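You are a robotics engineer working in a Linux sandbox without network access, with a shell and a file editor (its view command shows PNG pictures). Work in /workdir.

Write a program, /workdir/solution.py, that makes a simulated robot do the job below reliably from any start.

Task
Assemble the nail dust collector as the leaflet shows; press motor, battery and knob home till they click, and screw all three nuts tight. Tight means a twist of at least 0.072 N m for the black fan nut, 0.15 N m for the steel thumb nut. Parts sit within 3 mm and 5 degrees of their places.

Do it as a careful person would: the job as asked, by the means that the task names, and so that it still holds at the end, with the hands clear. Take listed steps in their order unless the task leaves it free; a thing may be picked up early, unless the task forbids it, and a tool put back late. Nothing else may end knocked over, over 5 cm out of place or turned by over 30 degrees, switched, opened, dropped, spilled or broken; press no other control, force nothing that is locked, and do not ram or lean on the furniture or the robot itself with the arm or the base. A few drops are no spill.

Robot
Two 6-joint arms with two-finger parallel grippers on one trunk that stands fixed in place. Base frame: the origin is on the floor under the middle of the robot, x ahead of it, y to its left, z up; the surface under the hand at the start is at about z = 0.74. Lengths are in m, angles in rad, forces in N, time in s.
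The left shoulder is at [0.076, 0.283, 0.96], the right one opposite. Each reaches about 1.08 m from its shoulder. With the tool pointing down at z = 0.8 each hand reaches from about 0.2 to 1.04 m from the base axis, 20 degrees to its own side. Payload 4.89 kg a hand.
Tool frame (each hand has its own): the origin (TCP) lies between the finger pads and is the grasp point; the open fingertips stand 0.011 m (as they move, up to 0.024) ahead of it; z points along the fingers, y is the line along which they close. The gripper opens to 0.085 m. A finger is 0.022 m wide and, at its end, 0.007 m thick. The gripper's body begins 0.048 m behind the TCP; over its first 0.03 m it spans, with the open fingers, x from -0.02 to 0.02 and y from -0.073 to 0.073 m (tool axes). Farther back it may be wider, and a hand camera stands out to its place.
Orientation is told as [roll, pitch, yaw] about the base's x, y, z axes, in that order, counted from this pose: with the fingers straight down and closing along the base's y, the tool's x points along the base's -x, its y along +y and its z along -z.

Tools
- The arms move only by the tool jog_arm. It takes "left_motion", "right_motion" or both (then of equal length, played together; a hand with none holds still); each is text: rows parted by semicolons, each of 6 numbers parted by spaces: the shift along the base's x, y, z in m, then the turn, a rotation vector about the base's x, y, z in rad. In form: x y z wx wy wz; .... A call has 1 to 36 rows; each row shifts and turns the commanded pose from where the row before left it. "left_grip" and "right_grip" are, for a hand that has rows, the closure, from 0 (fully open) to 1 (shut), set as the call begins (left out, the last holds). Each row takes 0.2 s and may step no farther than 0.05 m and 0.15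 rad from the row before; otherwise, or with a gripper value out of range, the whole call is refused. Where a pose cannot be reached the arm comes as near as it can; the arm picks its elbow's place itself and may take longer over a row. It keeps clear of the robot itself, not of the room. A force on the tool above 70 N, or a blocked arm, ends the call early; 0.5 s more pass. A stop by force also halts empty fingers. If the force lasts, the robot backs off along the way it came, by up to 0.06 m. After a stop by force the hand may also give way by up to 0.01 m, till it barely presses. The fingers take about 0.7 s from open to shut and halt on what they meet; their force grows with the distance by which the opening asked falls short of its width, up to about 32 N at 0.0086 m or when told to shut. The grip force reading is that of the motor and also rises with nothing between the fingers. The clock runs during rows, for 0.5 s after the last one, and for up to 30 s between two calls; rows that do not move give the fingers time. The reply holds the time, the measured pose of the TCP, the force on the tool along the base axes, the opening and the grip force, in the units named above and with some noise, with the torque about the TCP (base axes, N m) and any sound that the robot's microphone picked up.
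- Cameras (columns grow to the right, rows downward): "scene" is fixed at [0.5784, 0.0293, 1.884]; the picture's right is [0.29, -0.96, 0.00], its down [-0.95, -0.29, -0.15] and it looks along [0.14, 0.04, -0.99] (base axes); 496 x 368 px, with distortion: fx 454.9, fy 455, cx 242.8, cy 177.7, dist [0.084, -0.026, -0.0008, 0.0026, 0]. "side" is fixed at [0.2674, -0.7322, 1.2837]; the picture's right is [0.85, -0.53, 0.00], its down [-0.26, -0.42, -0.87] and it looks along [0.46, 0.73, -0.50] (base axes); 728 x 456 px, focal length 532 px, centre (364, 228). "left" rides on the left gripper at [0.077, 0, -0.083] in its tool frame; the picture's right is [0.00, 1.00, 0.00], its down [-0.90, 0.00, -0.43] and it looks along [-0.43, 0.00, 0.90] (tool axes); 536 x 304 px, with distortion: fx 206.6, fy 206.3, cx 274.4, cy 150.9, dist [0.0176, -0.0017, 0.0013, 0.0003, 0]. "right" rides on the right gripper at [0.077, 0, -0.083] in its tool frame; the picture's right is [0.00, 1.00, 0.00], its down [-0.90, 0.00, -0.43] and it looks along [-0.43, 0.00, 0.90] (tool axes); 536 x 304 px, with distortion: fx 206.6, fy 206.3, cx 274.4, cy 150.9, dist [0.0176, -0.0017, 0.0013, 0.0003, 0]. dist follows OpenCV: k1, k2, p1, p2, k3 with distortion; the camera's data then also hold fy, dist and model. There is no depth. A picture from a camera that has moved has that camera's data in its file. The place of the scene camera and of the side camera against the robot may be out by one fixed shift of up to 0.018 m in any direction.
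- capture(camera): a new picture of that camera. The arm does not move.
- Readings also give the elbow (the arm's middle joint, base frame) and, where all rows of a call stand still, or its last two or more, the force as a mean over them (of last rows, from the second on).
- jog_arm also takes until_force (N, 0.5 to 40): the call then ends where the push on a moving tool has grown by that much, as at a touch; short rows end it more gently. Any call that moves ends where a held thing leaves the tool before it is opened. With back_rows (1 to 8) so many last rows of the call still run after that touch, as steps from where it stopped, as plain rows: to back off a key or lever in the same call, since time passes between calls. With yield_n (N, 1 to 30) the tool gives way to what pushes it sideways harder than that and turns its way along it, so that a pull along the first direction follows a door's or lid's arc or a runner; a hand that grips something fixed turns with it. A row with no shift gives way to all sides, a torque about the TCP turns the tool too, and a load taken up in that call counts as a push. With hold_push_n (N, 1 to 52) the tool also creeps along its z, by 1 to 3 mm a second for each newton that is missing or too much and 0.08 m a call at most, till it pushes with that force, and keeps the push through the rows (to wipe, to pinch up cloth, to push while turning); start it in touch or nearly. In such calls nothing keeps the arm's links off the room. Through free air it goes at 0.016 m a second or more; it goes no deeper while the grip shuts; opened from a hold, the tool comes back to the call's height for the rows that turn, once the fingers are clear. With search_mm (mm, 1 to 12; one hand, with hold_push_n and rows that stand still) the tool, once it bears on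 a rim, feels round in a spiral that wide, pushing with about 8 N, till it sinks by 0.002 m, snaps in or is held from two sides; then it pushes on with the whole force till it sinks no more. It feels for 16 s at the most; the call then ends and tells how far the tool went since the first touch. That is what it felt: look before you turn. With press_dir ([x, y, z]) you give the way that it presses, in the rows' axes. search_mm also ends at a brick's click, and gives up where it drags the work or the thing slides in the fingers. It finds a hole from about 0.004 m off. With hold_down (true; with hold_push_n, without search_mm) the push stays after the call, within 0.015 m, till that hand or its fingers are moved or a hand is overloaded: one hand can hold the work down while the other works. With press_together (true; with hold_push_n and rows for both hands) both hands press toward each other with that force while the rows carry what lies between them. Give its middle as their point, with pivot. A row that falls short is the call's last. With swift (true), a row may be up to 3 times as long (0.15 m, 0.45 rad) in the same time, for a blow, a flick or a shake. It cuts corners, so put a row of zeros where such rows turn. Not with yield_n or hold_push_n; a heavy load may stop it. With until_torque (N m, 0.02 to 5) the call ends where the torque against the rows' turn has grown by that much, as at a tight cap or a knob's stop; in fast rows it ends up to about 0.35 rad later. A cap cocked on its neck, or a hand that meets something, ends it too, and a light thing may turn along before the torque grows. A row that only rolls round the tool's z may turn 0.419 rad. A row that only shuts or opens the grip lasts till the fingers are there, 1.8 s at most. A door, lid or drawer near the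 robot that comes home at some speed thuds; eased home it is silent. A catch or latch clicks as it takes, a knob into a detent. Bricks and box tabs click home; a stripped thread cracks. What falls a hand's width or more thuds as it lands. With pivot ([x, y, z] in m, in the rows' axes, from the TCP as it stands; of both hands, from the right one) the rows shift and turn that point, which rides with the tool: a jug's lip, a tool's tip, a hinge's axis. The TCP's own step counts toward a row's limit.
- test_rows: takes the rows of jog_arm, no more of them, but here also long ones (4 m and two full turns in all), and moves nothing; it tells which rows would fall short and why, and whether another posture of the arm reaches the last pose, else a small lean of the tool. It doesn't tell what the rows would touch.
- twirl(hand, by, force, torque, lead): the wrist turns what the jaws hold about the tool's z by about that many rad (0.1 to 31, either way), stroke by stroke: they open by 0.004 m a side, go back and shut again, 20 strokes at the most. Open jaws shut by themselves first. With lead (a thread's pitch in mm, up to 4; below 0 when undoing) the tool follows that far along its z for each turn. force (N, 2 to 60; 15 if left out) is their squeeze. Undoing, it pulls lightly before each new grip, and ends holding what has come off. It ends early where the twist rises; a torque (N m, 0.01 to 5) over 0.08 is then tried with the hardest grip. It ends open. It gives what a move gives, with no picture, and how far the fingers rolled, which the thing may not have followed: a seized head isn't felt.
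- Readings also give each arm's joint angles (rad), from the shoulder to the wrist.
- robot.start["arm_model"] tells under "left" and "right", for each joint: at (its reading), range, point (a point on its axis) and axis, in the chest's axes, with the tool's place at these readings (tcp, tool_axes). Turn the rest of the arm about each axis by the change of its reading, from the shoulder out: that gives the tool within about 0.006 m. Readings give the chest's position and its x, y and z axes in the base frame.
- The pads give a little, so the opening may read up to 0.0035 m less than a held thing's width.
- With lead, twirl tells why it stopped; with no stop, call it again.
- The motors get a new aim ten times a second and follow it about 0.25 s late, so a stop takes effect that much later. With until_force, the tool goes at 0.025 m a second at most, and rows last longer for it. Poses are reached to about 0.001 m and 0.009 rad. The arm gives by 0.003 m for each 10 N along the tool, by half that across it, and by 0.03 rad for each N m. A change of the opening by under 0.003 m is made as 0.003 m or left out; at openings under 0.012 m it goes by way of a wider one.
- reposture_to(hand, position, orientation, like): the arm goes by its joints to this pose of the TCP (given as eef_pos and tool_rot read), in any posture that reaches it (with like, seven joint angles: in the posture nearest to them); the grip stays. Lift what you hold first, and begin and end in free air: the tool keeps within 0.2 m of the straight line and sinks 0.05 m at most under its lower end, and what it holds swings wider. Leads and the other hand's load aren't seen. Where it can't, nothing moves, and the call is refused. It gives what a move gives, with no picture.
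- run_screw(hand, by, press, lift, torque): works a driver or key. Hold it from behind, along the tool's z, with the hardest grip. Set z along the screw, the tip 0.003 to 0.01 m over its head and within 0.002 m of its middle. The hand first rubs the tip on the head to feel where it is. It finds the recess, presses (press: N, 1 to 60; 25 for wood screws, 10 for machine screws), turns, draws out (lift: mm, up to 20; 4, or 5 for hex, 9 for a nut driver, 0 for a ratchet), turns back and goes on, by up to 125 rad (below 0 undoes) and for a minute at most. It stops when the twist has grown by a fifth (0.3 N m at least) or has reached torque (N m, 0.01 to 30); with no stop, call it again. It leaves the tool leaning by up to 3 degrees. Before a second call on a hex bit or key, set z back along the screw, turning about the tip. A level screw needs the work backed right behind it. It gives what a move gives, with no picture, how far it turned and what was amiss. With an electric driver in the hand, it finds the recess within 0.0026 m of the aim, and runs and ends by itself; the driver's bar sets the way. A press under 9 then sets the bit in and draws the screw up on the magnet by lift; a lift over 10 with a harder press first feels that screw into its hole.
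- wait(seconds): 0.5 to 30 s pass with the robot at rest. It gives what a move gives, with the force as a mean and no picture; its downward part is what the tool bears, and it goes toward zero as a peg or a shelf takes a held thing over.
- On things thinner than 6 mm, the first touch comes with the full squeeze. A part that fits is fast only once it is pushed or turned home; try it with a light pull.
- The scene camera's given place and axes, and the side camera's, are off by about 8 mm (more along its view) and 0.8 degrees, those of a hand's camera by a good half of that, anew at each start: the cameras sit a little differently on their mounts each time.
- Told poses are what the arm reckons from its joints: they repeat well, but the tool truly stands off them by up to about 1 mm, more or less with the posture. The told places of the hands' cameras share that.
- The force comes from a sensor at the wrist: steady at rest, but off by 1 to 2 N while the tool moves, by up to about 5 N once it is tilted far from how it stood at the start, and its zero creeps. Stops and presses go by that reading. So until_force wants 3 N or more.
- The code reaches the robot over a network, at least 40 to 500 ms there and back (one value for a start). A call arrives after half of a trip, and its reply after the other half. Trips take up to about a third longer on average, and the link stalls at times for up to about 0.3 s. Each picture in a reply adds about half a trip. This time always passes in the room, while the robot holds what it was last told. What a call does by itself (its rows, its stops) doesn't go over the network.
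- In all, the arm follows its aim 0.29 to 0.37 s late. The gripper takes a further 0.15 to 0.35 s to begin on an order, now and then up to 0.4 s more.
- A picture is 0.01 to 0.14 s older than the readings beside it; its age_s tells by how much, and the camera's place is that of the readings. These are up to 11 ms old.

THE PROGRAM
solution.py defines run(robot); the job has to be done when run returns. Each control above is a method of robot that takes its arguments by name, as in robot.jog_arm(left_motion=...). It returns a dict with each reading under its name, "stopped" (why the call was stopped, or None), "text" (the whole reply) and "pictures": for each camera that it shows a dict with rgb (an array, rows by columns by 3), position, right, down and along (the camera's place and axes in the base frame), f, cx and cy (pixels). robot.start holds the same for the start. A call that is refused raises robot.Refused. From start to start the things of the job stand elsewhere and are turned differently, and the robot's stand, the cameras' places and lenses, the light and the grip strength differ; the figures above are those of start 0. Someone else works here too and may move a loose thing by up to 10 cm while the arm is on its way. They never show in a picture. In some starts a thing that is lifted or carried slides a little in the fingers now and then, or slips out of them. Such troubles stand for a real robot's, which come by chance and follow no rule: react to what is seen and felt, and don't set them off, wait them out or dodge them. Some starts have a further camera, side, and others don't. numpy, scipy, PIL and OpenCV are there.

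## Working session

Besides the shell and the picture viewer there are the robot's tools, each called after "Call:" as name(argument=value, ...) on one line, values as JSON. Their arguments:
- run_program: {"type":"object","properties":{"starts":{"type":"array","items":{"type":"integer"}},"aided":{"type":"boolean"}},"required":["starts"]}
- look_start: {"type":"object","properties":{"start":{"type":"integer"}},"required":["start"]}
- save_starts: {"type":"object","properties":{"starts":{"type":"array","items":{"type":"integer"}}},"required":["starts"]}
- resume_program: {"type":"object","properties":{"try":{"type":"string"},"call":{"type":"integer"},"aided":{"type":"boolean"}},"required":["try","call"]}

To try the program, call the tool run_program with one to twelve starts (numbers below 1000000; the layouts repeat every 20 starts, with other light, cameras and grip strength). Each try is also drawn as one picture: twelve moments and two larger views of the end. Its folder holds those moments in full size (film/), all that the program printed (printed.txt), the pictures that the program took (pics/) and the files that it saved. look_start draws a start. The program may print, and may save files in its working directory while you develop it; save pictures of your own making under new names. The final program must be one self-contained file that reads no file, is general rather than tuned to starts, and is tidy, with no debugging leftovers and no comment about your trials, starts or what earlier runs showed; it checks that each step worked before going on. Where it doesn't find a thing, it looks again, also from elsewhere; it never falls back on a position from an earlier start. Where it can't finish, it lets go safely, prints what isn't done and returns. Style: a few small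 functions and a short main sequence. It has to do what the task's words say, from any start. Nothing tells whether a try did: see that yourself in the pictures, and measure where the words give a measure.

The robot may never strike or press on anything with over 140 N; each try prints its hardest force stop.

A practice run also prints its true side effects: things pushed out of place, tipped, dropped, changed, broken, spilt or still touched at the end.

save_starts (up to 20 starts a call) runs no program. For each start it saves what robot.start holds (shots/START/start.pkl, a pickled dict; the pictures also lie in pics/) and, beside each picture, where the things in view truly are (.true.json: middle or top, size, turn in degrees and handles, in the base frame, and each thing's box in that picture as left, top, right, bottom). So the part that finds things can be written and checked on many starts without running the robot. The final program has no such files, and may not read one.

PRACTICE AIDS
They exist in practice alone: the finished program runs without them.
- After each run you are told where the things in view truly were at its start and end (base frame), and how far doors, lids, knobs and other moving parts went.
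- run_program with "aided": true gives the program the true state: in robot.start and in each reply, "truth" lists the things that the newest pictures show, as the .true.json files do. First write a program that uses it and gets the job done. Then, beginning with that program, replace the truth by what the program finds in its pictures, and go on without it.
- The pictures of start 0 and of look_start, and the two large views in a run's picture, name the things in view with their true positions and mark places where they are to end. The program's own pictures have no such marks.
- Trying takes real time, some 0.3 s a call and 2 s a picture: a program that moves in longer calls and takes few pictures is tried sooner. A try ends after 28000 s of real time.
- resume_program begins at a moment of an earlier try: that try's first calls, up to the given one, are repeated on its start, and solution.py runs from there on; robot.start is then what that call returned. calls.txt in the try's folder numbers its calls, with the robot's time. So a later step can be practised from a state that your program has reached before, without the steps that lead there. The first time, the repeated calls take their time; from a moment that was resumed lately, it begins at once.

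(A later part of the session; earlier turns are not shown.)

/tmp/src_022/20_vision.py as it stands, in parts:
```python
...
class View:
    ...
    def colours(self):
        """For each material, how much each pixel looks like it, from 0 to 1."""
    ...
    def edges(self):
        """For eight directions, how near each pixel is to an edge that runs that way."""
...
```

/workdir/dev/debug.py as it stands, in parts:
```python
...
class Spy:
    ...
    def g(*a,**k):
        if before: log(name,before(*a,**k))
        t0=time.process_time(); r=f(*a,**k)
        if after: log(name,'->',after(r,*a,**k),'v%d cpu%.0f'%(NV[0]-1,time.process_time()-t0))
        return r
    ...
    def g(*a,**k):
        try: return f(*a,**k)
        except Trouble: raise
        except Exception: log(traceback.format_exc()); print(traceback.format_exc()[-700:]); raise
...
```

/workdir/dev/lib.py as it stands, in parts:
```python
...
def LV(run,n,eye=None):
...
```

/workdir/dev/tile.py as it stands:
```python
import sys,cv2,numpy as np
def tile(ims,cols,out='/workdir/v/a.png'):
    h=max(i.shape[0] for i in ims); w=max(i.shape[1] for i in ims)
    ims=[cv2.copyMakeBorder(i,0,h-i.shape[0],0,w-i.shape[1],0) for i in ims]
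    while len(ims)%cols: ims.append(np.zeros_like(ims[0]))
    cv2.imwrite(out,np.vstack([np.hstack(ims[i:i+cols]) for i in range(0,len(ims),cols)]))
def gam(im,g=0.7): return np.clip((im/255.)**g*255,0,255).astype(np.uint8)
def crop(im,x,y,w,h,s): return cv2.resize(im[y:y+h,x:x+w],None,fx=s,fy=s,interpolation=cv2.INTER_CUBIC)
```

Call:
run_program(starts=[75,76,77,78,79,80,81,82,83,84,85,86], aided=true)

```text
start 75: the program ran to its end; ended at 1661 s after 749 calls; force stops 0; side effects: none; picture: runs/025_start75/film.png
truly, at the start (base frame, m): dust collector housing middle [0.671, 0.006, 0.79], turned -78.0 degrees; fan impeller middle [0.718, 0.208, 0.761], turned 85.0 degrees; pleated filter middle [0.794, 0.392, 0.76], turned -50.0 degrees; copper grille middle [0.713, -0.25, 0.764], turned -90.0 degrees; wrist pad middle [0.813, -0.419, 0.759], turned -12.0 degrees; fan motor middle [0.6, 0.228, 0.77], turned -74.0 degrees; black fan nut middle [0.648, 0.434, 0.75], turned 88.0 degrees; steel thumb nut middle [0.563, -0.438, 0.752], turned 172.0 degrees; steel thumb nut middle [0.59, -0.27, 0.754], turned -37.0 degrees; battery pack middle [0.511, -0.349, 0.766], turned 122.0 degrees; speed knob middle [0.818, 0.273, 0.748], turned 123.0 degrees; left dust collector parts board middle [0.673, 0.282, 0.744], turned -90.0 degrees; right dust collector parts board middle [0.673, -0.302, 0.744], turned -90.0 degrees; dust collector leaflet middle [0.931, 0.016, 0.873], turned -89.0 degrees
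truly, at the end (base frame, m): dust collector housing middle [0.668, 0.006, 0.79], turned -77.0 degrees; fan impeller middle [0.659, 0.046, 0.769], turned 103.0 degrees; pleated filter middle [0.659, 0.047, 0.813], turned -77.0 degrees; copper grille middle [0.659, 0.047, 0.826], turned 103.0 degrees; wrist pad middle [0.708, -0.059, 0.825], turned -77.0 degrees; fan motor middle [0.659, 0.047, 0.77], turned -77.0 degrees; steel thumb nut middle [0.73, 0.063, 0.836], turned -162.0 degrees; steel thumb nut middle [0.588, 0.03, 0.836], turned 78.0 degrees; battery pack middle [0.708, -0.059, 0.802], turned 103.0 degrees; speed knob middle [0.631, -0.077, 0.818], turned 123.0 degrees; right dust collector parts board middle [0.673, -0.302, 0.744], turned -90.0 degrees; left dust collector parts board middle [0.673, 0.282, 0.744], turned -90.0 degrees
76@152 the motor is not where it was; 204@401 the fan_nut slides over the thread; fan_nut [12, 12, 13]; thumb_nut [22, 23, 23]; thumb_nut [21, 25, 26]; END 1661 s, 749 calls, 138 views

start 76: the program ran to its end; ended at 1306 s after 600 calls; force stops 0; side effects: none; picture: runs/025_start76/film.png
truly, at the start (base frame, m): dust collector housing middle [0.634, -0.026, 0.79], turned -95.0 degrees; fan impeller middle [0.675, 0.18, 0.761], turned 168.0 degrees; pleated filter middle [0.753, 0.387, 0.76], turned 98.0 degrees; copper grille middle [0.663, -0.25, 0.764], turned -90.0 degrees; wrist pad middle [0.694, -0.402, 0.762], turned -128.0 degrees; fan motor middle [0.539, 0.397, 0.77], turned -142.0 degrees; black fan nut middle [0.587, 0.302, 0.755], turned 105.0 degrees; steel thumb nut middle [0.542, -0.263, 0.754], turned -55.0 degrees; steel thumb nut middle [0.387, -0.457, 0.747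], turned -32.0 degrees; battery pack middle [0.382, -0.252, 0.762], turned 169.0 degrees; speed knob middle [0.576, 0.186, 0.756], turned 24.0 degrees; right dust collector parts board middle [0.623, -0.302, 0.744], turned -90.0 degrees; left dust collector parts board middle [0.618, 0.285, 0.744], turned -92.0 degrees; dust collector leaflet middle [0.868, 0.044, 0.873], turned -89.0 degrees
truly, at the end (base frame, m): dust collector housing middle [0.631, -0.027, 0.79], turned -94.0 degrees; fan impeller middle [0.634, 0.015, 0.769], turned 174.0 degrees; pleated filter middle [0.634, 0.015, 0.813], turned 86.0 degrees; copper grille middle [0.635, 0.015, 0.826], turned 85.0 degrees; wrist pad middle [0.649, -0.101, 0.825], turned -94.0 degrees; fan motor middle [0.635, 0.015, 0.77], turned 174.0 degrees; black fan nut middle [0.635, 0.015, 0.789], turned -139.0 degrees; steel thumb nut middle [0.562, 0.021, 0.836], turned 59.0 degrees; steel thumb nut middle [0.707, 0.009, 0.836], turned 78.0 degrees; battery pack middle [0.65, -0.1, 0.802], turned 86.0 degrees; speed knob middle [0.571, -0.094, 0.818], turned 23.0 degrees; right dust collector parts board middle [0.623, -0.302, 0.744], turned -90.0 degrees; left dust collector parts board middle [0.618, 0.285, 0.744], turned -92.0 degrees
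fan_nut [10, 11, 13]; thumb_nut [22, 22, 24]; thumb_nut [20, 24, 27]; END 1306 s, 600 calls, 102 views

start 77: the program ran to its end; ended at 2301 s after 1052 calls; force stops 0; side effects: none; picture: runs/025_start77/film.png
truly, at the start (base frame, m): dust collector housing middle [0.861, 0.029, 0.79], turned -81.0 degrees; fan impeller middle [0.918, 0.241, 0.761], turned 26.0 degrees; pleated filter middle [0.937, 0.414, 0.76], turned 77.0 degrees; copper grille middle [0.913, -0.2, 0.764], turned -90.0 degrees; wrist pad middle [0.927, -0.361, 0.762], turned 56.0 degrees; fan motor middle [0.798, 0.402, 0.77], turned -90.0 degrees; black fan nut middle [0.793, 0.332, 0.755], turned -90.0 degrees; steel thumb nut middle [0.796, -0.276, 0.754], turned 132.0 degrees; steel thumb nut middle [0.679, -0.413, 0.747], turned -56.0 degrees; battery pack middle [0.685, -0.271, 0.762], turned -2.0 degrees; speed knob middle [0.831, 0.459, 0.756], turned 140.0 degrees; left dust collector parts board middle [0.873, 0.332, 0.744], turned -90.0 degrees
truly, at the end (base frame, m): dust collector housing middle [0.822, 0.031, 0.79], turned -80.0 degrees; fan impeller middle [0.815, 0.073, 0.769], turned 55.0 degrees; pleated filter middle [0.814, 0.073, 0.813], turned 100.0 degrees; copper grille middle [0.815, 0.073, 0.826], turned -80.0 degrees; wrist pad middle [0.927, -0.361, 0.762], turned 56.0 degrees; fan motor middle [0.815, 0.073, 0.77], turned -80.0 degrees; black fan nut middle [0.815, 0.073, 0.789], turned 27.0 degrees; steel thumb nut middle [0.743, 0.06, 0.836], turned -123.0 degrees; steel thumb nut middle [0.613, 0.0, 0.752], turned -176.0 degrees; battery pack middle [0.682, -0.266, 0.762], turned -3.0 degrees; speed knob middle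 [0.831, 0.459, 0.756], turned 140.0 degrees; right dust collector parts board middle [0.873, -0.252, 0.744], turned -90.0 degrees
fan_nut [11, 11, 12]; 278@567 the grille is not where it was; 332@684 the grille slipped out; 403@840 the thumb_nut has shifted in the fingers; 437@915 the thumb_nut is not where it was; 465@972 the thumb_nut is not where it was; 509@1077 the thumb_nut is off its thread; 575@1233 the thumb_nut is not where it was; 603@1295 the thumb_nut is not where it was; thumb_nut [22, 23, 25]; 767@1670 the thumb_nut is not where it was; 800@1753 the thumb_nut was missed; 830@1819 the thumb_nut lies where the fingers can't get at it; 883@1942 the thumb_nut is not where it was; 911@1998 the thumb_nut is not where it was; 975@2138 the thumb_nut slipped out; 1015@2216 the thumb_nut slides over the thread; CAP

start 78: the program ran to its end; ended at 1405 s after 627 calls; force stops 0; side effects: none; picture: runs/025_start78/film.png
truly, at the start (base frame, m): dust collector housing middle [0.636, -0.017, 0.79], turned -102.0 degrees; fan impeller middle [0.685, 0.214, 0.761], turned -90.0 degrees; pleated filter middle [0.712, 0.378, 0.76], turned -120.0 degrees; copper grille middle [0.663, -0.25, 0.764], turned -90.0 degrees; wrist pad middle [0.72, -0.382, 0.762], turned -96.0 degrees; fan motor middle [0.539, 0.392, 0.77], turned -177.0 degrees; black fan nut middle [0.586, 0.287, 0.755], turned 79.0 degrees; steel thumb nut middle [0.481, -0.311, 0.747], turned -85.0 degrees; steel thumb nut middle [0.393, -0.286, 0.747], turned 133.0 degrees; battery pack middle [0.536, -0.446, 0.767], turned -110.0 degrees; speed knob middle [0.547, 0.185, 0.756], turned -52.0 degrees; right dust collector parts board middle [0.623, -0.302, 0.744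], turned -90.0 degrees; left dust collector parts board middle [0.623, 0.282, 0.744], turned -90.0 degrees
truly, at the end (base frame, m): dust collector housing middle [0.635, -0.018, 0.79], turned -101.0 degrees; fan impeller middle [0.643, 0.024, 0.769], turned -102.0 degrees; pleated filter middle [0.643, 0.024, 0.813], turned -101.0 degrees; copper grille middle [0.643, 0.024, 0.826], turned -101.0 degrees; wrist pad middle [0.644, -0.093, 0.825], turned -102.0 degrees; fan motor middle [0.643, 0.024, 0.77], turned 168.0 degrees; black fan nut middle [0.643, 0.024, 0.789], turned -148.0 degrees; steel thumb nut middle [0.571, 0.038, 0.836], turned 30.0 degrees; steel thumb nut middle [0.715, 0.009, 0.836], turned -117.0 degrees; battery pack middle [0.644, -0.093, 0.802], turned -102.0 degrees; speed knob middle [0.567, -0.077, 0.818], turned -51.0 degrees; right dust collector parts board middle [0.623, -0.302, 0.744], turned -90.0 degrees; left dust collector parts board middle [0.623, 0.282, 0.744], turned -90.0 degrees
fan_nut [11, 13, 16]; thumb_nut [27, 28, 32]; thumb_nut [22, 27, 31]; 489@1063 the battery slipped out; 509@1107 the battery is not where it was; END 1405 s, 627 calls, 117 views

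start 79: the program ran to its end; ended at 1507 s after 621 calls; force stops 0; side effects: none; picture: runs/025_start79/film.png
truly, at the start (base frame, m): dust collector housing middle [0.669, -0.013, 0.79], turned -91.0 degrees; fan impeller middle [0.675, 0.191, 0.761], turned -92.0 degrees; pleated filter middle [0.761, 0.337, 0.759], turned 85.0 degrees; copper grille middle [0.663, -0.25, 0.764], turned -90.0 degrees; wrist pad middle [0.755, -0.397, 0.762], turned -146.0 degrees; fan motor middle [0.543, 0.334, 0.77], turned -92.0 degrees; black fan nut middle [0.588, 0.378, 0.755], turned -166.0 degrees; steel thumb nut middle [0.503, -0.438, 0.752], turned 146.0 degrees; steel thumb nut middle [0.444, -0.248, 0.747], turned -30.0 degrees; battery pack middle [0.527, -0.363, 0.77], turned -56.0 degrees; speed knob middle [0.594, 0.228, 0.756], turned -172.0 degrees; right dust collector parts board middle [0.623, -0.302, 0.744], turned -90.0 degrees; left dust collector parts board middle [0.616, 0.261, 0.744], turned -92.0 degrees; dust collector leaflet middle [0.878, 0.035, 0.873], turned -89.0 degrees
truly, at the end (base frame, m): dust collector housing middle [0.667, -0.014, 0.79], turned -90.0 degrees; fan impeller middle [0.668, 0.027, 0.769], turned -91.0 degrees; pleated filter middle [0.667, 0.027, 0.813], turned 90.0 degrees; copper grille middle [0.668, 0.027, 0.826], turned 90.0 degrees; wrist pad middle [0.691, -0.087, 0.825], turned -90.0 degrees; fan motor middle [0.667, 0.028, 0.77], turned -1.0 degrees; black fan nut middle [0.667, 0.028, 0.789], turned -50.0 degrees; steel thumb nut middle [0.741, 0.028, 0.836], turned -2.0 degrees; steel thumb nut middle [0.595, 0.028, 0.836], turned 85.0 degrees; battery pack middle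 [0.691, -0.086, 0.802], turned -90.0 degrees; speed knob middle [0.612, -0.086, 0.818], turned -169.0 degrees; right dust collector parts board middle [0.623, -0.302, 0.744], turned -90.0 degrees; left dust collector parts board middle [0.616, 0.261, 0.744], turned -92.0 degrees
76@158 the motor is not where it was; fan_nut [12, 13, 18]; thumb_nut [28, 30, 33]; thumb_nut [24, 27, 32]; END 1507 s, 621 calls, 115 views

start 80: the program ran to its end; ended at 1181 s after 587 calls; force stops 0; side effects: none; picture: runs/025_start80/film.png
truly, at the start (base frame, m): dust collector housing middle [0.727, 0.034, 0.79], turned -105.0 degrees; fan impeller middle [0.785, 0.264, 0.761], turned -90.0 degrees; pleated filter middle [0.863, 0.455, 0.759], turned -129.0 degrees; copper grille middle [0.763, -0.2, 0.764], turned -90.0 degrees; wrist pad middle [0.79, -0.347, 0.762], turned 149.0 degrees; fan motor middle [0.644, 0.354, 0.77], turned 28.0 degrees; black fan nut middle [0.713, 0.406, 0.755], turned 28.0 degrees; steel thumb nut middle [0.647, -0.262, 0.754], turned 31.0 degrees; steel thumb nut middle [0.606, -0.31, 0.754], turned -17.0 degrees; battery pack middle [0.578, -0.382, 0.767], turned -11.0 degrees; speed knob middle [0.649, 0.229, 0.756], turned 165.0 degrees; left dust collector parts board middle [0.723, 0.332, 0.744], turned -90.0 degrees; right dust collector parts board middle [0.723, -0.252, 0.744], turned -90.0 degrees
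truly, at the end (base frame, m): dust collector housing middle [0.726, 0.032, 0.79], turned -105.0 degrees; fan impeller middle [0.737, 0.073, 0.769], turned -105.0 degrees; pleated filter middle [0.737, 0.073, 0.813], turned -105.0 degrees; copper grille middle [0.737, 0.073, 0.826], turned 75.0 degrees; wrist pad middle [0.732, -0.044, 0.825], turned 75.0 degrees; fan motor middle [0.737, 0.073, 0.77], turned -15.0 degrees; black fan nut middle [0.737, 0.073, 0.789], turned 142.0 degrees; steel thumb nut middle [0.807, 0.055, 0.836], turned 150.0 degrees; steel thumb nut middle [0.666, 0.091, 0.836], turned 74.0 degrees; battery pack middle [0.731, -0.043, 0.802], turned -105.0 degrees; speed knob middle [0.655, -0.024, 0.818], turned 169.0 degrees; left dust collector parts board middle [0.723, 0.332, 0.744], turned -90.0 degrees; right dust collector parts board middle [0.723, -0.252, 0.744], turned -90.0 degrees
fan_nut [10, 12, 13]; thumb_nut [25, 26, 31]; thumb_nut [26, 30, 32]; END 1181 s, 587 calls, 102 views

start 81: the program ran to its end; ended at 1573 s after 685 calls; force stops 0; side effects: none; picture: runs/025_start81/film.png
truly, at the start (base frame, m): dust collector housing middle [0.771, 0.029, 0.79], turned -104.0 degrees; fan impeller middle [0.835, 0.264, 0.761], turned -90.0 degrees; pleated filter middle [0.912, 0.441, 0.759], turned 62.0 degrees; copper grille middle [0.813, -0.2, 0.764], turned -90.0 degrees; wrist pad middle [0.753, -0.342, 0.762], turned -79.0 degrees; fan motor middle [0.713, 0.443, 0.77], turned -23.0 degrees; black fan nut middle [0.756, 0.315, 0.755], turned -56.0 degrees; steel thumb nut middle [0.651, -0.169, 0.754], turned -78.0 degrees; steel thumb nut middle [0.498, -0.356, 0.747], turned 173.0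 degrees; battery pack middle [0.625, -0.282, 0.767], turned 10.0 degrees; speed knob middle [0.731, 0.382, 0.756], turned -144.0 degrees; right dust collector parts board middle [0.773, -0.252, 0.744], turned -90.0 degrees; left dust collector parts board middle [0.773, 0.332, 0.744], turned -90.0 degrees
truly, at the end (base frame, m): dust collector housing middle [0.768, 0.029, 0.79], turned -103.0 degrees; fan impeller middle [0.777, 0.07, 0.769], turned -105.0 degrees; pleated filter middle [0.777, 0.07, 0.813], turned 77.0 degrees; copper grille middle [0.778, 0.069, 0.826], turned 77.0 degrees; wrist pad middle [0.774, -0.047, 0.825], turned -103.0 degrees; fan motor middle [0.777, 0.07, 0.77], turned -13.0 degrees; black fan nut middle [0.777, 0.07, 0.789], turned 59.0 degrees; steel thumb nut middle [0.706, 0.086, 0.836], turned 37.0 degrees; steel thumb nut middle [0.848, 0.053, 0.836], turned -74.0 degrees; battery pack middle [0.775, -0.047, 0.802], turned 77.0 degrees; speed knob middle [0.698, -0.029, 0.818], turned -144.0 degrees; left dust collector parts board middle [0.773, 0.332, 0.744], turned -90.0 degrees
108@208 the impeller is not where it was; fan_nut [11, 12, 14]; 300@676 the grille has shifted in the fingers; thumb_nut [23, 24, 26]; thumb_nut [23, 26, 30]; END 1573 s, 685 calls, 133 views

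start 82: the program ran to its end; ended at 1149 s after 574 calls; force stops 0; side effects: none; picture: runs/025_start82/film.png
truly, at the start (base frame, m): dust collector housing middle [0.606, -0.029, 0.79], turned -92.0 degrees; fan impeller middle [0.685, 0.214, 0.761], turned -90.0 degrees; pleated filter middle [0.668, 0.385, 0.76], turned 77.0 degrees; copper grille middle [0.663, -0.25, 0.764], turned -90.0 degrees; wrist pad middle [0.643, -0.423, 0.762], turned -157.0 degrees; fan motor middle [0.554, 0.373, 0.77], turned 135.0 degrees; black fan nut middle [0.606, 0.239, 0.755], turned 131.0 degrees; steel thumb nut middle [0.448, -0.237, 0.747], turned 0.0 degrees; steel thumb nut middle [0.457, -0.313, 0.747], turned 47.0 degrees; battery pack middle [0.393, -0.269, 0.762], turned 176.0 degrees; speed knob middle [0.546, 0.186, 0.756], turned -170.0 degrees; left dust collector parts board middle [0.623, 0.282, 0.744], turned -90.0 degrees; right dust collector parts board middle [0.623, -0.302, 0.744], turned -90.0 degrees; dust collector leaflet middle [0.863, -0.01, 0.873], turned -90.0 degrees
truly, at the end (base frame, m): dust collector housing middle [0.605, -0.03, 0.79], turned -92.0 degrees; fan impeller middle [0.607, 0.012, 0.769], turned -93.0 degrees; pleated filter middle [0.607, 0.012, 0.813], turned 88.0 degrees; copper grille middle [0.607, 0.013, 0.826], turned -92.0 degrees; wrist pad middle [0.627, -0.103, 0.825], turned -92.0 degrees; fan motor middle [0.606, 0.012, 0.77], turned 178.0 degrees; black fan nut middle [0.606, 0.012, 0.789], turned -113.0 degrees; steel thumb nut middle [0.679, 0.01, 0.836], turned 117.0 degrees; steel thumb nut middle [0.533, 0.015, 0.836], turned 164.0 degrees; battery pack middle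 [0.626, -0.103, 0.802], turned 88.0 degrees; speed knob middle [0.547, -0.1, 0.818], turned -179.0 degrees; right dust collector parts board middle [0.623, -0.302, 0.744], turned -90.0 degrees; left dust collector parts board middle [0.623, 0.282, 0.744], turned -90.0 degrees
fan_nut [12, 13, 16]; thumb_nut [22, 24, 25]; thumb_nut [23, 24, 25]; END 1149 s, 574 calls, 102 views

start 83: the program ran to its end; ended at 1480 s after 637 calls; force stops 0; side effects: none; picture: runs/025_start83/film.png
truly, at the start (base frame, m): dust collector housing middle [0.66, 0.077, 0.79], turned -84.0 degrees; fan impeller middle [0.735, 0.314, 0.761], turned -90.0 degrees; pleated filter middle [0.764, 0.461, 0.76], turned -70.0 degrees; copper grille middle [0.713, -0.15, 0.764], turned -90.0 degrees; wrist pad middle [0.742, -0.306, 0.762], turned 96.0 degrees; fan motor middle [0.593, 0.267, 0.77], turned 100.0 degrees; black fan nut middle [0.613, 0.434, 0.755], turned -179.0 degrees; steel thumb nut middle [0.59, -0.158, 0.754], turned 176.0 degrees; steel thumb nut middle [0.47, -0.229, 0.747], turned 97.0 degrees; battery pack middle [0.52, -0.169, 0.767], turned -64.0 degrees; speed knob middle [0.601, 0.517, 0.754], turned 39.0 degrees; left dust collector parts board middle [0.673, 0.382, 0.744], turned -90.0 degrees; right dust collector parts board middle [0.673, -0.202, 0.744], turned -90.0 degrees; dust collector leaflet middle [0.913, 0.09, 0.873], turned -90.0 degrees
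truly, at the end (base frame, m): dust collector housing middle [0.66, 0.076, 0.79], turned -82.0 degrees; fan impeller middle [0.654, 0.117, 0.769], turned -83.0 degrees; pleated filter middle [0.654, 0.117, 0.813], turned -82.0 degrees; copper grille middle [0.654, 0.117, 0.826], turned 98.0 degrees; wrist pad middle [0.693, 0.007, 0.825], turned 98.0 degrees; fan motor middle [0.654, 0.117, 0.77], turned 97.0 degrees; black fan nut middle [0.654, 0.117, 0.789], turned -72.0 degrees; steel thumb nut middle [0.581, 0.107, 0.836], turned -69.0 degrees; steel thumb nut middle [0.726, 0.128, 0.836], turned -162.0 degrees; battery pack middle [0.693, 0.008, 0.802], turned -82.0 degrees; speed knob middle [0.615, -0.003, 0.818], turned 133.0 degrees; left dust collector parts board middle [0.676, 0.38, 0.744], turned -91.0 degrees; right dust collector parts board middle [0.673, -0.202, 0.744], turned -90.0 degrees
138@284 the fan_nut is not where it was; fan_nut [10, 12, 13]; thumb_nut [24, 24, 28]; thumb_nut [27, 29, 34]; END 1480 s, 637 calls, 118 views

start 84: the program ran to its end; ended at 1661 s after 765 calls; force stops 0; side effects: none; picture: runs/025_start84/film.png
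truly, at the start (base frame, m): dust collector housing middle [0.599, -0.005, 0.79], turned -89.0 degrees; fan impeller middle [0.685, 0.214, 0.761], turned -90.0 degrees; pleated filter middle [0.762, 0.371, 0.759], turned -139.0 degrees; copper grille middle [0.663, -0.25, 0.764], turned -90.0 degrees; wrist pad middle [0.642, -0.419, 0.762], turned 161.0 degrees; fan motor middle [0.54, 0.375, 0.77], turned 83.0 degrees; black fan nut middle [0.589, 0.222, 0.755], turned -21.0 degrees; steel thumb nut middle [0.532, -0.329, 0.754], turned -50.0 degrees; steel thumb nut middle [0.439, -0.29, 0.747], turned 0.0 degrees; battery pack middle [0.538, -0.22, 0.77], turned 10.0 degrees; speed knob middle [0.614, 0.341, 0.756], turned 13.0 degrees; left dust collector parts board middle [0.623, 0.282, 0.744], turned -90.0 degrees; right dust collector parts board middle [0.623, -0.302, 0.744], turned -90.0 degrees; dust collector leaflet middle [0.876, -0.025, 0.873], turned -90.0 degrees
truly, at the end (base frame, m): dust collector housing middle [0.597, -0.005, 0.79], turned -88.0 degrees; fan impeller middle [0.595, 0.037, 0.769], turned -89.0 degrees; pleated filter middle [0.596, 0.036, 0.813], turned -88.0 degrees; copper grille middle [0.596, 0.037, 0.826], turned -88.0 degrees; wrist pad middle [0.623, -0.076, 0.825], turned 92.0 degrees; fan motor middle [0.595, 0.037, 0.77], turned 92.0 degrees; black fan nut middle [0.595, 0.037, 0.789], turned 83.0 degrees; steel thumb nut middle [0.522, 0.034, 0.836], turned 64.0 degrees; steel thumb nut middle [0.668, 0.039, 0.836], turned 124.0 degrees; battery pack middle [0.624, -0.076, 0.802], turned 92.0 degrees; speed knob middle [0.545, -0.079, 0.818], turned -2.0 degrees; right dust collector parts board middle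 [0.623, -0.302, 0.744], turned -90.0 degrees; left dust collector parts board middle [0.623, 0.282, 0.744], turned -90.0 degrees
fan_nut [12, 12, 15]; 272@521 the grille is not where it was; thumb_nut [24, 24, 25]; thumb_nut [20, 21, 24]; 601@1288 the knob slipped out; 667@1454 the knob does not click; END 1661 s, 765 calls, 137 views

start 85: the program did not end by itself; ended at 491 s after 251 calls; force stops 0; side effects: none; picture: runs/025_start85/film.png
truly, at the start (base frame, m): dust collector housing middle [0.672, 0.056, 0.79], turned -91.0 degrees; fan impeller middle [0.71, 0.284, 0.761], turned 2.0 degrees; pleated filter middle [0.773, 0.447, 0.76], turned 49.0 degrees; copper grille middle [0.713, -0.2, 0.764], turned -90.0 degrees; wrist pad middle [0.747, -0.385, 0.762], turned 144.0 degrees; fan motor middle [0.623, 0.435, 0.77], turned -76.0 degrees; black fan nut middle [0.593, 0.211, 0.755], turned -99.0 degrees; steel thumb nut middle [0.421, -0.249, 0.747], turned 55.0 degrees; steel thumb nut middle [0.535, -0.233, 0.751], turned -76.0 degrees; battery pack middle [0.499, -0.374, 0.759], turned 6.0 degrees; speed knob middle [0.61, 0.26, 0.756], turned -90.0 degrees; left dust collector parts board middle [0.673, 0.332, 0.744], turned -90.0 degrees; right dust collector parts board middle [0.673, -0.252, 0.744], turned -90.0 degrees
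truly, at the end (base frame, m): dust collector housing middle [0.671, 0.055, 0.79], turned -90.0 degrees; fan impeller middle [0.671, 0.098, 0.769], turned -1.0 degrees; pleated filter middle [0.773, 0.447, 0.76], turned 49.0 degrees; copper grille middle [0.713, -0.2, 0.764], turned -90.0 degrees; wrist pad middle [0.747, -0.385, 0.762], turned 144.0 degrees; fan motor middle [0.671, 0.097, 0.77], turned -90.0 degrees; black fan nut middle [0.593, 0.211, 0.755], turned -99.0 degrees; steel thumb nut middle [0.421, -0.249, 0.747], turned 55.0 degrees; steel thumb nut middle [0.535, -0.233, 0.751], turned -76.0 degrees; battery pack middle [0.499, -0.374, 0.759], turned 6.0 degrees; speed knob middle [0.61, 0.26, 0.756], turned -90.0 degrees; left dust collector parts board middle [0.673, 0.332, 0.744], turned -90.0 degrees; right dust collector parts board middle [0.673, -0.252, 0.744], turned -90.0 degrees
83@162 the motor slipped out;

start 86: the program ran to its end; ended at 1351 s after 655 calls; force stops 0; side effects: none; picture: runs/025_start86/film.png
truly, at the start (base frame, m): dust collector housing middle [0.648, -0.026, 0.79], turned -92.0 degrees; fan impeller middle [0.723, 0.21, 0.761], turned -89.0 degrees; pleated filter middle [0.732, 0.381, 0.76], turned -131.0 degrees; copper grille middle [0.713, -0.25, 0.764], turned -90.0 degrees; wrist pad middle [0.76, -0.438, 0.762], turned 146.0 degrees; fan motor middle [0.604, 0.284, 0.77], turned -12.0 degrees; black fan nut middle [0.626, 0.149, 0.755], turned -12.0 degrees; steel thumb nut middle [0.417, -0.239, 0.747], turned 93.0 degrees; steel thumb nut middle [0.465, -0.228, 0.747], turned 65.0 degrees; battery pack middle [0.571, -0.456, 0.766], turned 83.0 degrees; speed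 knob middle [0.573, 0.401, 0.756], turned -77.0 degrees; right dust collector parts board middle [0.673, -0.302, 0.744], turned -90.0 degrees; left dust collector parts board middle [0.66, 0.277, 0.744], turned -89.0 degrees
truly, at the end (base frame, m): dust collector housing middle [0.646, -0.026, 0.79], turned -91.0 degrees; fan impeller middle [0.647, 0.016, 0.769], turned -91.0 degrees; pleated filter middle [0.647, 0.016, 0.813], turned -91.0 degrees; copper grille middle [0.647, 0.015, 0.826], turned -91.0 degrees; wrist pad middle [0.669, -0.099, 0.825], turned 89.0 degrees; fan motor middle [0.647, 0.016, 0.77], turned -1.0 degrees; steel thumb nut middle [0.72, 0.015, 0.836], turned -152.0 degrees; steel thumb nut middle [0.574, 0.017, 0.836], turned -179.0 degrees; battery pack middle [0.669, -0.099, 0.802], turned 89.0 degrees; speed knob middle [0.59, -0.097, 0.818], turned -67.0 degrees; left dust collector parts board middle [0.66, 0.277, 0.744], turned -89.0 degrees; right dust collector parts board middle [0.673, -0.302, 0.744], turned -90.0 degrees
fan_nut [11, 14, 19]; thumb_nut [23, 23, 24]; thumb_nut [3, 4, 4]; thumb_nut [22, 25, 26]; 602@1243 the knob slipped out; END 1351 s, 655 calls, 111 views
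```

```bash
cd /workdir; tail -5 runs/025_start85/calls.txt | cut -c1-250; cat runs/025_start85/printed.txt; echo; tail -22 runs/025_start85/log.txt | sed "s/  */ /g" | cut -c1-220; ls -la runs/025_start85 | tail -5
```

```text
247 481.7 s capture
248 483.8 s jog_arm
249 483.9 s capture
250 486.0 s jog_arm
251 490.6 s capture
83@162 the motor slipped out; 
163@299 install =========== fan_nut
173@314 search -> fan_nut [657.6 29.7 835.2] y-133.4 t40.3 s0.52 v53 cpu4
179@327 search -> fan_nut [656.6 30.9 837.8] y-132.8 t41.8 s0.03 v56 cpu3
185@342 search -> fan_nut [613.1 78.6 753.2] y-2.5 t98.1 s0.57 v59 cpu3
191@356 search -> fan_nut [592.5 218.1 740. ] y-2.2 t0.0 s0.54 v62 cpu4
191@356 inspect -> left None v62 cpu15
216@390 take_stock -> leaflet [836.4 51.5 740. ] y-90.6 t0.0 s0.37
 board [ 672.6 -252.1 740. ] y0.1 t0.0 s0.64
 board [671.3 332.1 740. ] y90.0 t0.0 s0.57
 grille [ 712.8 -200.4 748. ] y90.0 t0.0 s0.77
 filter [772.3 447. 748. ] y48.8 t0.0 s0.51
 pad [ 746.5 -382.6 747.8] y143.1 t9.0 s0.48
 battery [ 518.8 -372.9 758.5] y-174.2 t88.4 s0.66
 knob [608.8 260.4 748. ] y52.3 t0.0 s0.63
 fan_nut [774.3 84.6 757.8] y179.6 t97.3 s0.42
 thumb_nut [ 420.5 -249.4 740. ] y1.3 t0.0 s0.66
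 thumb_nut [ 537.2 -235. 745.4] y170.8 t29.1 s0.64 v74 cpu20
223@424 search -> fan_nut [773.6 84.3 755.7] y179.0 t96.1 s0.12 v77 cpu4
231@445 search -> fan_nut [774.7 84.1 757.9] y-167.3 t102.7 s0.18 v80 cpu4
237@459 search -> fan_nut [616.6 144. 758.3] y0.2 t115.8 s0.52 v83 cpu4
244@473 search -> fan_nut [616.1 142.5 762.8] y-0.2 t102.4 s0.19 v86 cpu4
244@473 inspect -> left None v86 cpu16
-rw-r--r--   1 agent agent  491555 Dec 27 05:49 view084.pkl
-rw-r--r--   1 agent agent  491555 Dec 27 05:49 view085.pkl
-rw-r--r--   1 agent agent  491555 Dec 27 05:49 view086.pkl
-rw-r--r--   1 agent agent  491419 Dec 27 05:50 view087.pkl
-rw-r--r--   1 agent agent  491419 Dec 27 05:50 view088.pkl
```

```bash
cd /workdir; W=170 ./lg 025_start77 270 640 | grep -v "^[0-9@]* [lr] \(roll\|{'until_torque\)" | cut -c1-170
```

```text
275@531 search -> grille [ 913.7 -200.7 748. ] y89.9 t0.0 s0.57 v62
275@531 inspect -> right grille [ 913.7 -200.7 748. ] y89.9 t0.0 s0.57 v62
275@531 best_grasp -> price 2 sq 1 wall 802 str 775 [ 913.7 -200.7 793.9] head 1.57 tilt 0.00 w14 o30 room {} v62
278@567 TROUBLE the grille is not where it was
285@580 refit_housing -> True [822. 29.3 740. ] y-80.2 t0.0 ['0.52', '0.38'] v65
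292@598 search -> grille [ 913.4 -200.5 748. ] y89.4 t0.0 s0.66 v68
292@598 inspect -> right grille [ 913.4 -200.5 748. ] y89.4 t0.0 s0.66 v68
292@598 best_grasp -> price 2 sq 1 wall 744 str 775 [ 913.4 -200.5 793.9] head -1.58 tilt 0.00 w14 o30 room {} v68
298@611 r feel{6} [ 913.8 -200.4 793.7] yaw -1.59 F [-0.6 0. -1.4] T [ 0. -9. -1.] w 30.1 ff 0 
300@615 take -> w 14.1 held [ 0.1 0. -46. ] y-180.0 t0.0 v69
300@615 set_down right
300@615 free_spot -> [626.1 -60.7 740. ] v69
303@626 r feel{4} [626.2 -60.5 785.5] yaw -0.00 F [-0.5 0.1 -0.5] T [ 2. -7. -3.] w 14.1 ff 31 r12 touch
312@646 refit_housing -> True [822.1 30.7 740. ] y-80.0 t0.0 ['0.73', '0.72'] v71
322@665 search -> grille [625. -60.1 740. ] y-179.7 t0.0 s0.79 v74
322@665 inspect -> left grille [625. -60.1 740. ] y-179.7 t0.0 s0.79 v74
322@665 best_grasp -> price 0 sq 1 wall 492 str 633 [625. -60.1 785.9] head 0.01 tilt 0.00 w14 o30 room {} v74
327@675 l feel{6} [625.5 -60. 785.7] yaw 0.01 F [-0.4 0. -1.4] T [ 0. -6. 0.] w 30.4 ff 0 
329@678 take -> w 14.1 held [ -0.3 0. -45.8] y-180.0 t0.0 v75
331@682 l {} [636.1 -52.9 877. ] yaw -0.07 F [-0.2 -0.2 -1.2] T [ 1. -4. -3.] w 0.0 ff 23 r4 the held thing left the tool; the commanded pose is now the measured one
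332@684 TROUBLE the grille slipped out grille [635.7 -52.8 830.9] y175.7 t0.1 s0.00
338@693 refit_housing -> True [821.9 30.8 740. ] y-80.1 t0.0 ['0.74', '0.69'] v77
348@712 search -> grille [625.6 -54.4 740. ] y178.9 t0.0 s0.80 v80
348@712 inspect -> left grille [625.6 -54.4 740. ] y178.9 t0.0 s0.80 v80
348@712 best_grasp -> price 0 sq 1 wall 487 str 630 [625.6 -54.4 785.9] head -0.02 tilt 0.00 w14 o30 room {} v80
353@729 l feel{6} [625.6 -54.6 785.8] yaw -0.02 F [-0.7 0.3 -1.3] T [ -4. -11. 0.] w 30.4 ff 0 
355@732 take -> w 14.1 held [ -0. 0. -45.7] y-180.0 t0.0 v81
359@740 check_load v82 was 0.52 slid 0.61 dz -0.1 free 0.53 d [-0.2 -0.2 -0.1] t0.4
362@750 l feel{5} [815.1 72.5 855.9] yaw -1.40 F [-0.5 0.1 -1.5] T [ 3. -11. 3.] w 14.1 ff 30 r26 touch
362@750 lower -> 0.2 at [0.4 0.3] v82
362@750 bring_in -> goal [814.7 72.2 855.7] off [0.4 0.3 0.2] v82
368@763 refit_housing -> True [822.1 30.9 740. ] y-80.1 t0.0 ['0.56', '0.28'] v84
368@763 check_place -> [-0.4 0.8 -0.2] y-0.1 t0.2 m0.62 v84
368@763 install =========== thumb_nut
373@776 refit_housing -> False [822.1 30.9 740. ] y-80.1 t0.0 ['0.28', '0.20'] v86
379@786 find_housing -> housing [820. 34.6 740. ] y-80.7 t0.0 s0.64 v89
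383@796 refit_housing -> True [823.5 29.2 740. ] y-80.8 t0.0 ['0.36', '0.44'] v91
393@815 search -> thumb_nut [ 796.1 -276.6 748. ] y0.1 t0.0 s0.58 v94
393@815 inspect -> right thumb_nut [ 796.1 -276.6 748. ] y0.1 t0.0 s0.58 v94
393@815 best_grasp -> price 13 sq 1 wall 818 str 640 [ 796.1 -276.6 774.3] head -1.31 tilt 0.00 w24 o40 room {'board': 1.3} v94
398@828 r feel{6} [ 796.8 -277.3 774.6] yaw -1.30 F [-0.5 -1. -0.3] T [16. -8. -2.] w 40.3 ff 0 
400@831 take -> w 23.7 held [ -0.5 0. -26.5] y75.0 t0.0 v95
403@840 check_load v96 was 0.11 slid 0.15 dz 0.8 free 0.22 d [-1.2 -1.6 -0.6] t5.5
403@840 TROUBLE the thumb_nut has shifted in the fingers
404@842 set_down right
404@842 free_spot -> [615.1 -0.8 740. ] v96
406@854 r feel{4} [616. 0. 766.3] yaw 0.00 F [ 0.5 -0.3 0.1] T [ 5. 6. -2.] w 23.7 ff 31 r12 touch
414@868 refit_housing -> False [823.5 29.2 740. ] y-80.8 t0.0 ['0.38', '0.39'] v98
420@879 find_housing -> housing [820.5 35.2 740. ] y-80.8 t0.0 s0.60 v101
424@892 refit_housing -> True [822.9 29.3 740. ] y-80.8 t0.0 ['0.31', '0.41'] v103
434@910 search -> thumb_nut [615.1 -0. 740. ] y75.7 t0.0 s0.67 v106
434@910 inspect -> right thumb_nut [615.1 -0. 740. ] y75.7 t0.0 s0.67 v106
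434@910 best_grasp -> price 0 sq 1 wall 572 str 585 [615.1 -0. 766.3] head 0.01 tilt 0.00 w24 o40 room {} v106
437@915 TROUBLE the thumb_nut is not where it was
444@928 refit_housing -> False [822.9 29.3 740. ] y-80.8 t0.0 ['0.26', '0.42'] v109
450@939 find_housing -> housing [820.3 34.8 740. ] y-80.8 t0.0 s0.62 v112
454@948 refit_housing -> True [823.3 29.2 740. ] y-80.9 t0.0 ['0.31', '0.43'] v114
461@965 search -> thumb_nut [ 678.7 -413. 740. ] y116.4 t0.0 s0.72 v117
461@965 inspect -> right thumb_nut [ 678.7 -413. 740. ] y116.4 t0.0 s0.72 v117
461@965 best_grasp -> price 0 sq 1 wall 984 str 506 [ 678.7 -413. 766.3] head -0.06 tilt 0.00 w24 o40 room {} v117
465@972 TROUBLE the thumb_nut is not where it was
472@986 refit_housing -> False [823.3 29.2 740. ] y-80.9 t0.0 ['0.32', '0.41'] v120
478@997 find_housing -> housing [820. 34.6 740. ] y-80.7 t0.0 s0.64 v123
482@1007 refit_housing -> True [823. 29.1 740. ] y-80.8 t0.0 ['0.31', '0.43'] v125
488@1026 search -> thumb_nut [ 678.4 -413.1 740. ] y116.3 t0.0 s0.65 v128
488@1026 inspect -> right thumb_nut [ 678.4 -413.1 740. ] y116.3 t0.0 s0.65 v128
488@1026 best_grasp -> price 0 sq 1 wall 984 str 506 [ 678.4 -413.1 766.3] head 0.46 tilt 0.00 w24 o40 room {} v128
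493@1036 r feel{6} [ 678.2 -413.1 765.8] yaw 0.46 F [ 0.2 0.3 -0.2] T [-7. 0. 1.] w 40.3 ff 0 
495@1039 take -> w 24.0 held [ 0.1 0. -26. ] y90.0 t0.0 v129
499@1051 check_load v130 was 0.16 slid 0.15 dz -0.3 free 0.21 d [-1. -1.1 0.4] t2.2
499@1051 refit_housing -> False [823. 29.1 740. ] y-80.8 t0.0 ['0.13', '0.31', '0.43'] v130
499@1051 refit_housing -> True [821.7 31.9 740. ] y-80.9 t0.0 ['0.23'] v130
502@1059 r feel{5} [742.4 62.8 866.3] yaw 2.35 F [ 0.7 -0.2 -0.3] T [2. 8. 0.] w 24.0 ff 31 r10 touch
502@1059 lower -> 5.9 at [-0.3 0.6] v130
502@1059 bring_in -> goal [743. 61.8 860.4] off [-0.6 1. 5.9] v130
509@1077 TROUBLE the thumb_nut is off its thread thumb_nut [742.3 62.9 835.9] y0.0 t0.0 s0.00
517@1096 refit_housing -> True [822.6 31.8 740. ] y-80.7 t0.0 ['0.62', '0.59'] v132
523@1109 search -> thumb_nut [934.4 -62.7 840.3] y-99.2 t84.0 s0.54 v135
531@1126 search -> thumb_nut [920.4 4.7 818. ] y0.4 t33.8 s0.50 v138
537@1146 search -> thumb_nut [1043.8 12.1 759.4] y-101.9 t85.3 s0.39 v141
547@1170 search -> thumb_nut [1021.8 71.2 754.7] y-17.2 t37.9 s0.42 v144
547@1170 inspect -> left None v144
552@1184 refit_housing -> False [822.6 31.8 740. ] y-80.7 t0.0 ['0.32', '0.21'] v146
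558@1194 find_housing -> housing [820.8 35.5 740. ] y-81.1 t0.0 s0.62 v149
562@1209 refit_housing -> True [823.8 29.7 740. ] y-81.1 t0.0 ['0.34', '0.43'] v151
572@1228 search -> thumb_nut [615. -0.1 740. ] y75.8 t0.0 s0.68 v154
572@1228 inspect -> right thumb_nut [615. -0.1 740. ] y75.8 t0.0 s0.68 v154
572@1228 best_grasp -> price 0 sq 1 wall 571 str 585 [615. -0.1 766.3] head 0.01 tilt 0.00 w24 o40 room {} v154
575@1233 TROUBLE the thumb_nut is not where it was
582@1246 refit_housing -> False [823.8 29.7 740. ] y-81.1 t0.0 ['0.31', '0.44'] v157
588@1256 find_housing -> housing [820.5 35.3 740. ] y-81.2 t0.0 s0.62 v160
592@1270 refit_housing -> True [823.6 29.6 740. ] y-81.2 t0.0 ['0.31', '0.43'] v162
599@1288 search -> thumb_nut [614.6 -0.3 740. ] y78.2 t0.0 s0.74 v165
599@1288 inspect -> right thumb_nut [614.6 -0.3 740. ] y78.2 t0.0 s0.74 v165
599@1288 best_grasp -> price 1 sq 1 wall 574 str 584 [614.6 -0.3 766.3] head 0.58 tilt 0.00 w24 o40 room {} v165
603@1295 TROUBLE the thumb_nut is not where it was
610@1308 refit_housing -> False [823.6 29.6 740. ] y-81.2 t0.0 ['0.29', '0.37'] v168
616@1320 find_housing -> housing [820.8 35.4 740. ] y-81.2 t0.0 s0.62 v171
620@1335 refit_housing -> True [823.4 29.6 740. ] y-81.1 t0.0 ['0.33', '0.45'] v173
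626@1356 search -> thumb_nut [614.1 -0.4 740. ] y78.4 t0.0 s0.63 v176
626@1356 inspect -> right thumb_nut [614.1 -0.4 740. ] y78.4 t0.0 s0.63 v176
626@1356 best_grasp -> price 1 sq 1 wall 562 str 584 [614.1 -0.4 766.3] head -0.73 tilt 0.00 w24 o40 room {} v176
631@1366 r feel{6} [614.2 -0.6 766.3] yaw -0.72 F [ 0. -0.7 -0.2] T [11. -3. -1.] w 40.0 ff 0 
633@1370 take -> w 23.7 held [ 0.1 0. -26.6] y120.0 t0.0 v177
637@1382 check_load v178 was 0.12 slid 0.13 dz -0.4 free 0.20 d [-1. -1.6 0.2] t3.9
637@1382 refit_housing -> True [822.9 32.1 740. ] y-81.3 t0.0 ['0.24', '0.30', '0.28'] v178
640@1390 r feel{5} [744.7 62.9 867. ] yaw 2.35 F [ 0. -0.1 0. ] T [ 3. -3. 0.] w 23.7 ff 30 r11 touch
640@1390 lower -> 5.3 at [0.6 0. ] v178
640@1390 bring_in -> goal [744.4 62.5 861.7] off [0.3 0.4 5.3] v178
```

```bash
cd /workdir; free -m; cat /sys/fs/cgroup/memory.max /sys/fs/cgroup/memory.peak /sys/fs/cgroup/memory.events 2>/dev/null; dmesg 2>/dev/null | tail -5; ulimit -a | grep -i mem; df -h /workdir | tail -1; ls -la --time-style=full-iso runs/025_start85 | grep -v view | head -12; cat > /tmp/m.py <<'E'
from lib import *
import resource
def rss(): return resource.getrusage(0).ru_maxrss/1e3
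print(rss())
vs=[LV('025_start85',n) for n in range(60,70)]
print(rss())
for v in vs: v.colours; v.edges
print(rss())
v=vs[0]; print({k:(a.dtype,a.nbytes//1000) for k,a in v.colours.items()},v.edges.dtype,v.edges.nbytes//1000,[g.dtype for g in v.gradients],v.image.dtype)
E
./py /tmp/m.py; head -30 runs/025_start85/log.txt | cut -c1-150
```

```text
               total        used        free      shared  buff/cache   available
Mem:            3984         385        2913          13         937        3599
Swap:              0           0           0
max locked memory           (kbytes, -l) 8192
max memory size             (kbytes, -m) unlimited
virtual memory              (kbytes, -v) unlimited
/dev/vda        252G  9.8G   72G  12% /
total 44340
drwxr-xr-x   4 agent agent    4096 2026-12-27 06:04:23.975203737 +0000 .
drwxr-xr-x 131 agent agent    4096 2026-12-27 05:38:48.687138981 +0000 ..
-rw-r--r--   1 agent agent    4843 1970-01-01 00:00:00.000000000 +0000 calls.txt
drwxr-xr-x   2 agent agent    4096 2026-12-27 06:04:23.899203734 +0000 film
-rw-r--r--   1 agent agent 1267645 1970-01-01 00:00:00.000000000 +0000 film.png
-rw-r--r--   1 agent agent    5807 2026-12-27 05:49:53.891167039 +0000 log.txt
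drwxr-xr-x   2 agent agent   12288 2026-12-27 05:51:02.155169918 +0000 pics
-rw-r--r--   1 agent agent      30 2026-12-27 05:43:52.351151789 +0000 printed.txt
-rw-r--r--   1 agent agent   72396 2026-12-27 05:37:38.965870243 +0000 solution.py
85.148
113.912
259.424
{'white': (dtype('float32'), 651), 'steel': (dtype('float32'), 651), 'black': (dtype('float32'), 651), 'battery': (dtype('float32'), 651), 'blue': (dtype('float32'), 651), 'green': (dtype('float32'), 651), 'pink': (dtype('float32'), 651), 'copper': (dtype('float32'), 651), 'wood': (dtype('float32'), 651)} float32 5268 [dtype('float32'), dtype('float32'), dtype('float32')] float32
8@12 find_housing -> housing [668.3  55.6 740. ] y-91.0 t0.0 s0.56 v2 cpu12
21@42 calibrate -> True [671.7  55.6 740. ] y-90.6 t0.0 m0.70 mount [-0.9  1.6 10.5] [-0.7 -4.  -4.9] v8 cpu0
48@80 calibrate -> True [671.4  56.1 740. ] y-90.7 t0.0 m0.58 mount [2.5 1.4 7.2] [10.2  7.3  6.2] v20 cpu0
51@85 find_wall -> 0.6460000000000002 v21 cpu0
63@98 take_stock -> leaflet [836.4  51.5 740. ] y-90.6 t0.0 s0.37
      board [ 672.6 -252.1  740. ] y0.1 t0.0 s0.64
      board [671.3 332.1 740. ] y90.0 t0.0 s0.57
      grille [ 712.3 -200.4  748. ] y89.9 t0.0 s0.78
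      filter [772.2 447.4 748. ] y48.6 t0.0 s0.50
      impeller [708.9 284.3 748. ] y3.8 t0.0 s0.60
      pad [ 746.7 -382.6  748. ] y143.3 t9.1 s0.53
      battery [ 519.2 -372.7  757.5] y-174.7 t86.0 s0.63
      motor [621.8 435.7 748. ] y14.8 t0.0 s0.51
      knob [608.8 260.9 748. ] y0.2 t0.0 s0.63
      fan_nut [592.  211.9 740. ] y-0.6 t0.0 s0.48
      thumb_nut [ 420.2 -249.3  740. ] y-0.6 t0.0 s0.76
      thumb_nut [ 536.5 -232.9  745.4] y-161.5 t25.0 s0.64 v27 cpu32
63@98 draw_near -> [671.4  56.1 740. ] y-90.7 t0.0 v27 cpu0
63@98 install =========== motor
73@142 search -> motor [623.7 435.1 748. ] y12.4 t0.0 s0.45 v30 cpu5
73@142 inspect -> left motor [623.7 435.1 748. ] y12.4 t0.0 s0.45 v30 cpu5
73@142 best_grasp -> price 0 sq 1 wall 61 str 452 [623.7 435.1 778.7] head 0.22 tilt 0.00 w38 o54 room {} v30 cpu0
78@154     l {'until_force': 6} [623.4 435.5 778.6] yaw 0.21 F [-0.3  0.4  0.4] T [-5. -3.  0.] w 54.5 ff 0  
80@157 take -> w 38.0 held [ -0.2   0.  -30.9] y0.0 t0.0 v31 cpu0
82@160     l {} [640.1 321.9 819.1] yaw 0.14 F [-0.2  0.6  0. ] T [-8. -2.  1.] w 0.0 ff 10  r8 the held thing left the tool; the commanded pose is no
83@162 TROUBLE the motor slipped out motor [639.8 321.7 788.2] y8.3 t0.1 s0.00
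90@172 refit_housing -> True [671.3  56.1 740. ] y-90.7 t0.0 ['0.63', '0.65'] v33 cpu0
100@187 search -> motor [634.1 356.7 748. ] y-81.8 t0.0 s0.44 v36 cpu2
110@202 search -> motor [634.4 356.  748. ] y7.7 t0.0 s0.47 v39 cpu2
110@202 inspect -> left motor [634.4 356.  748. ] y7.7 t0.0 s0.47 v39 cpu4
```

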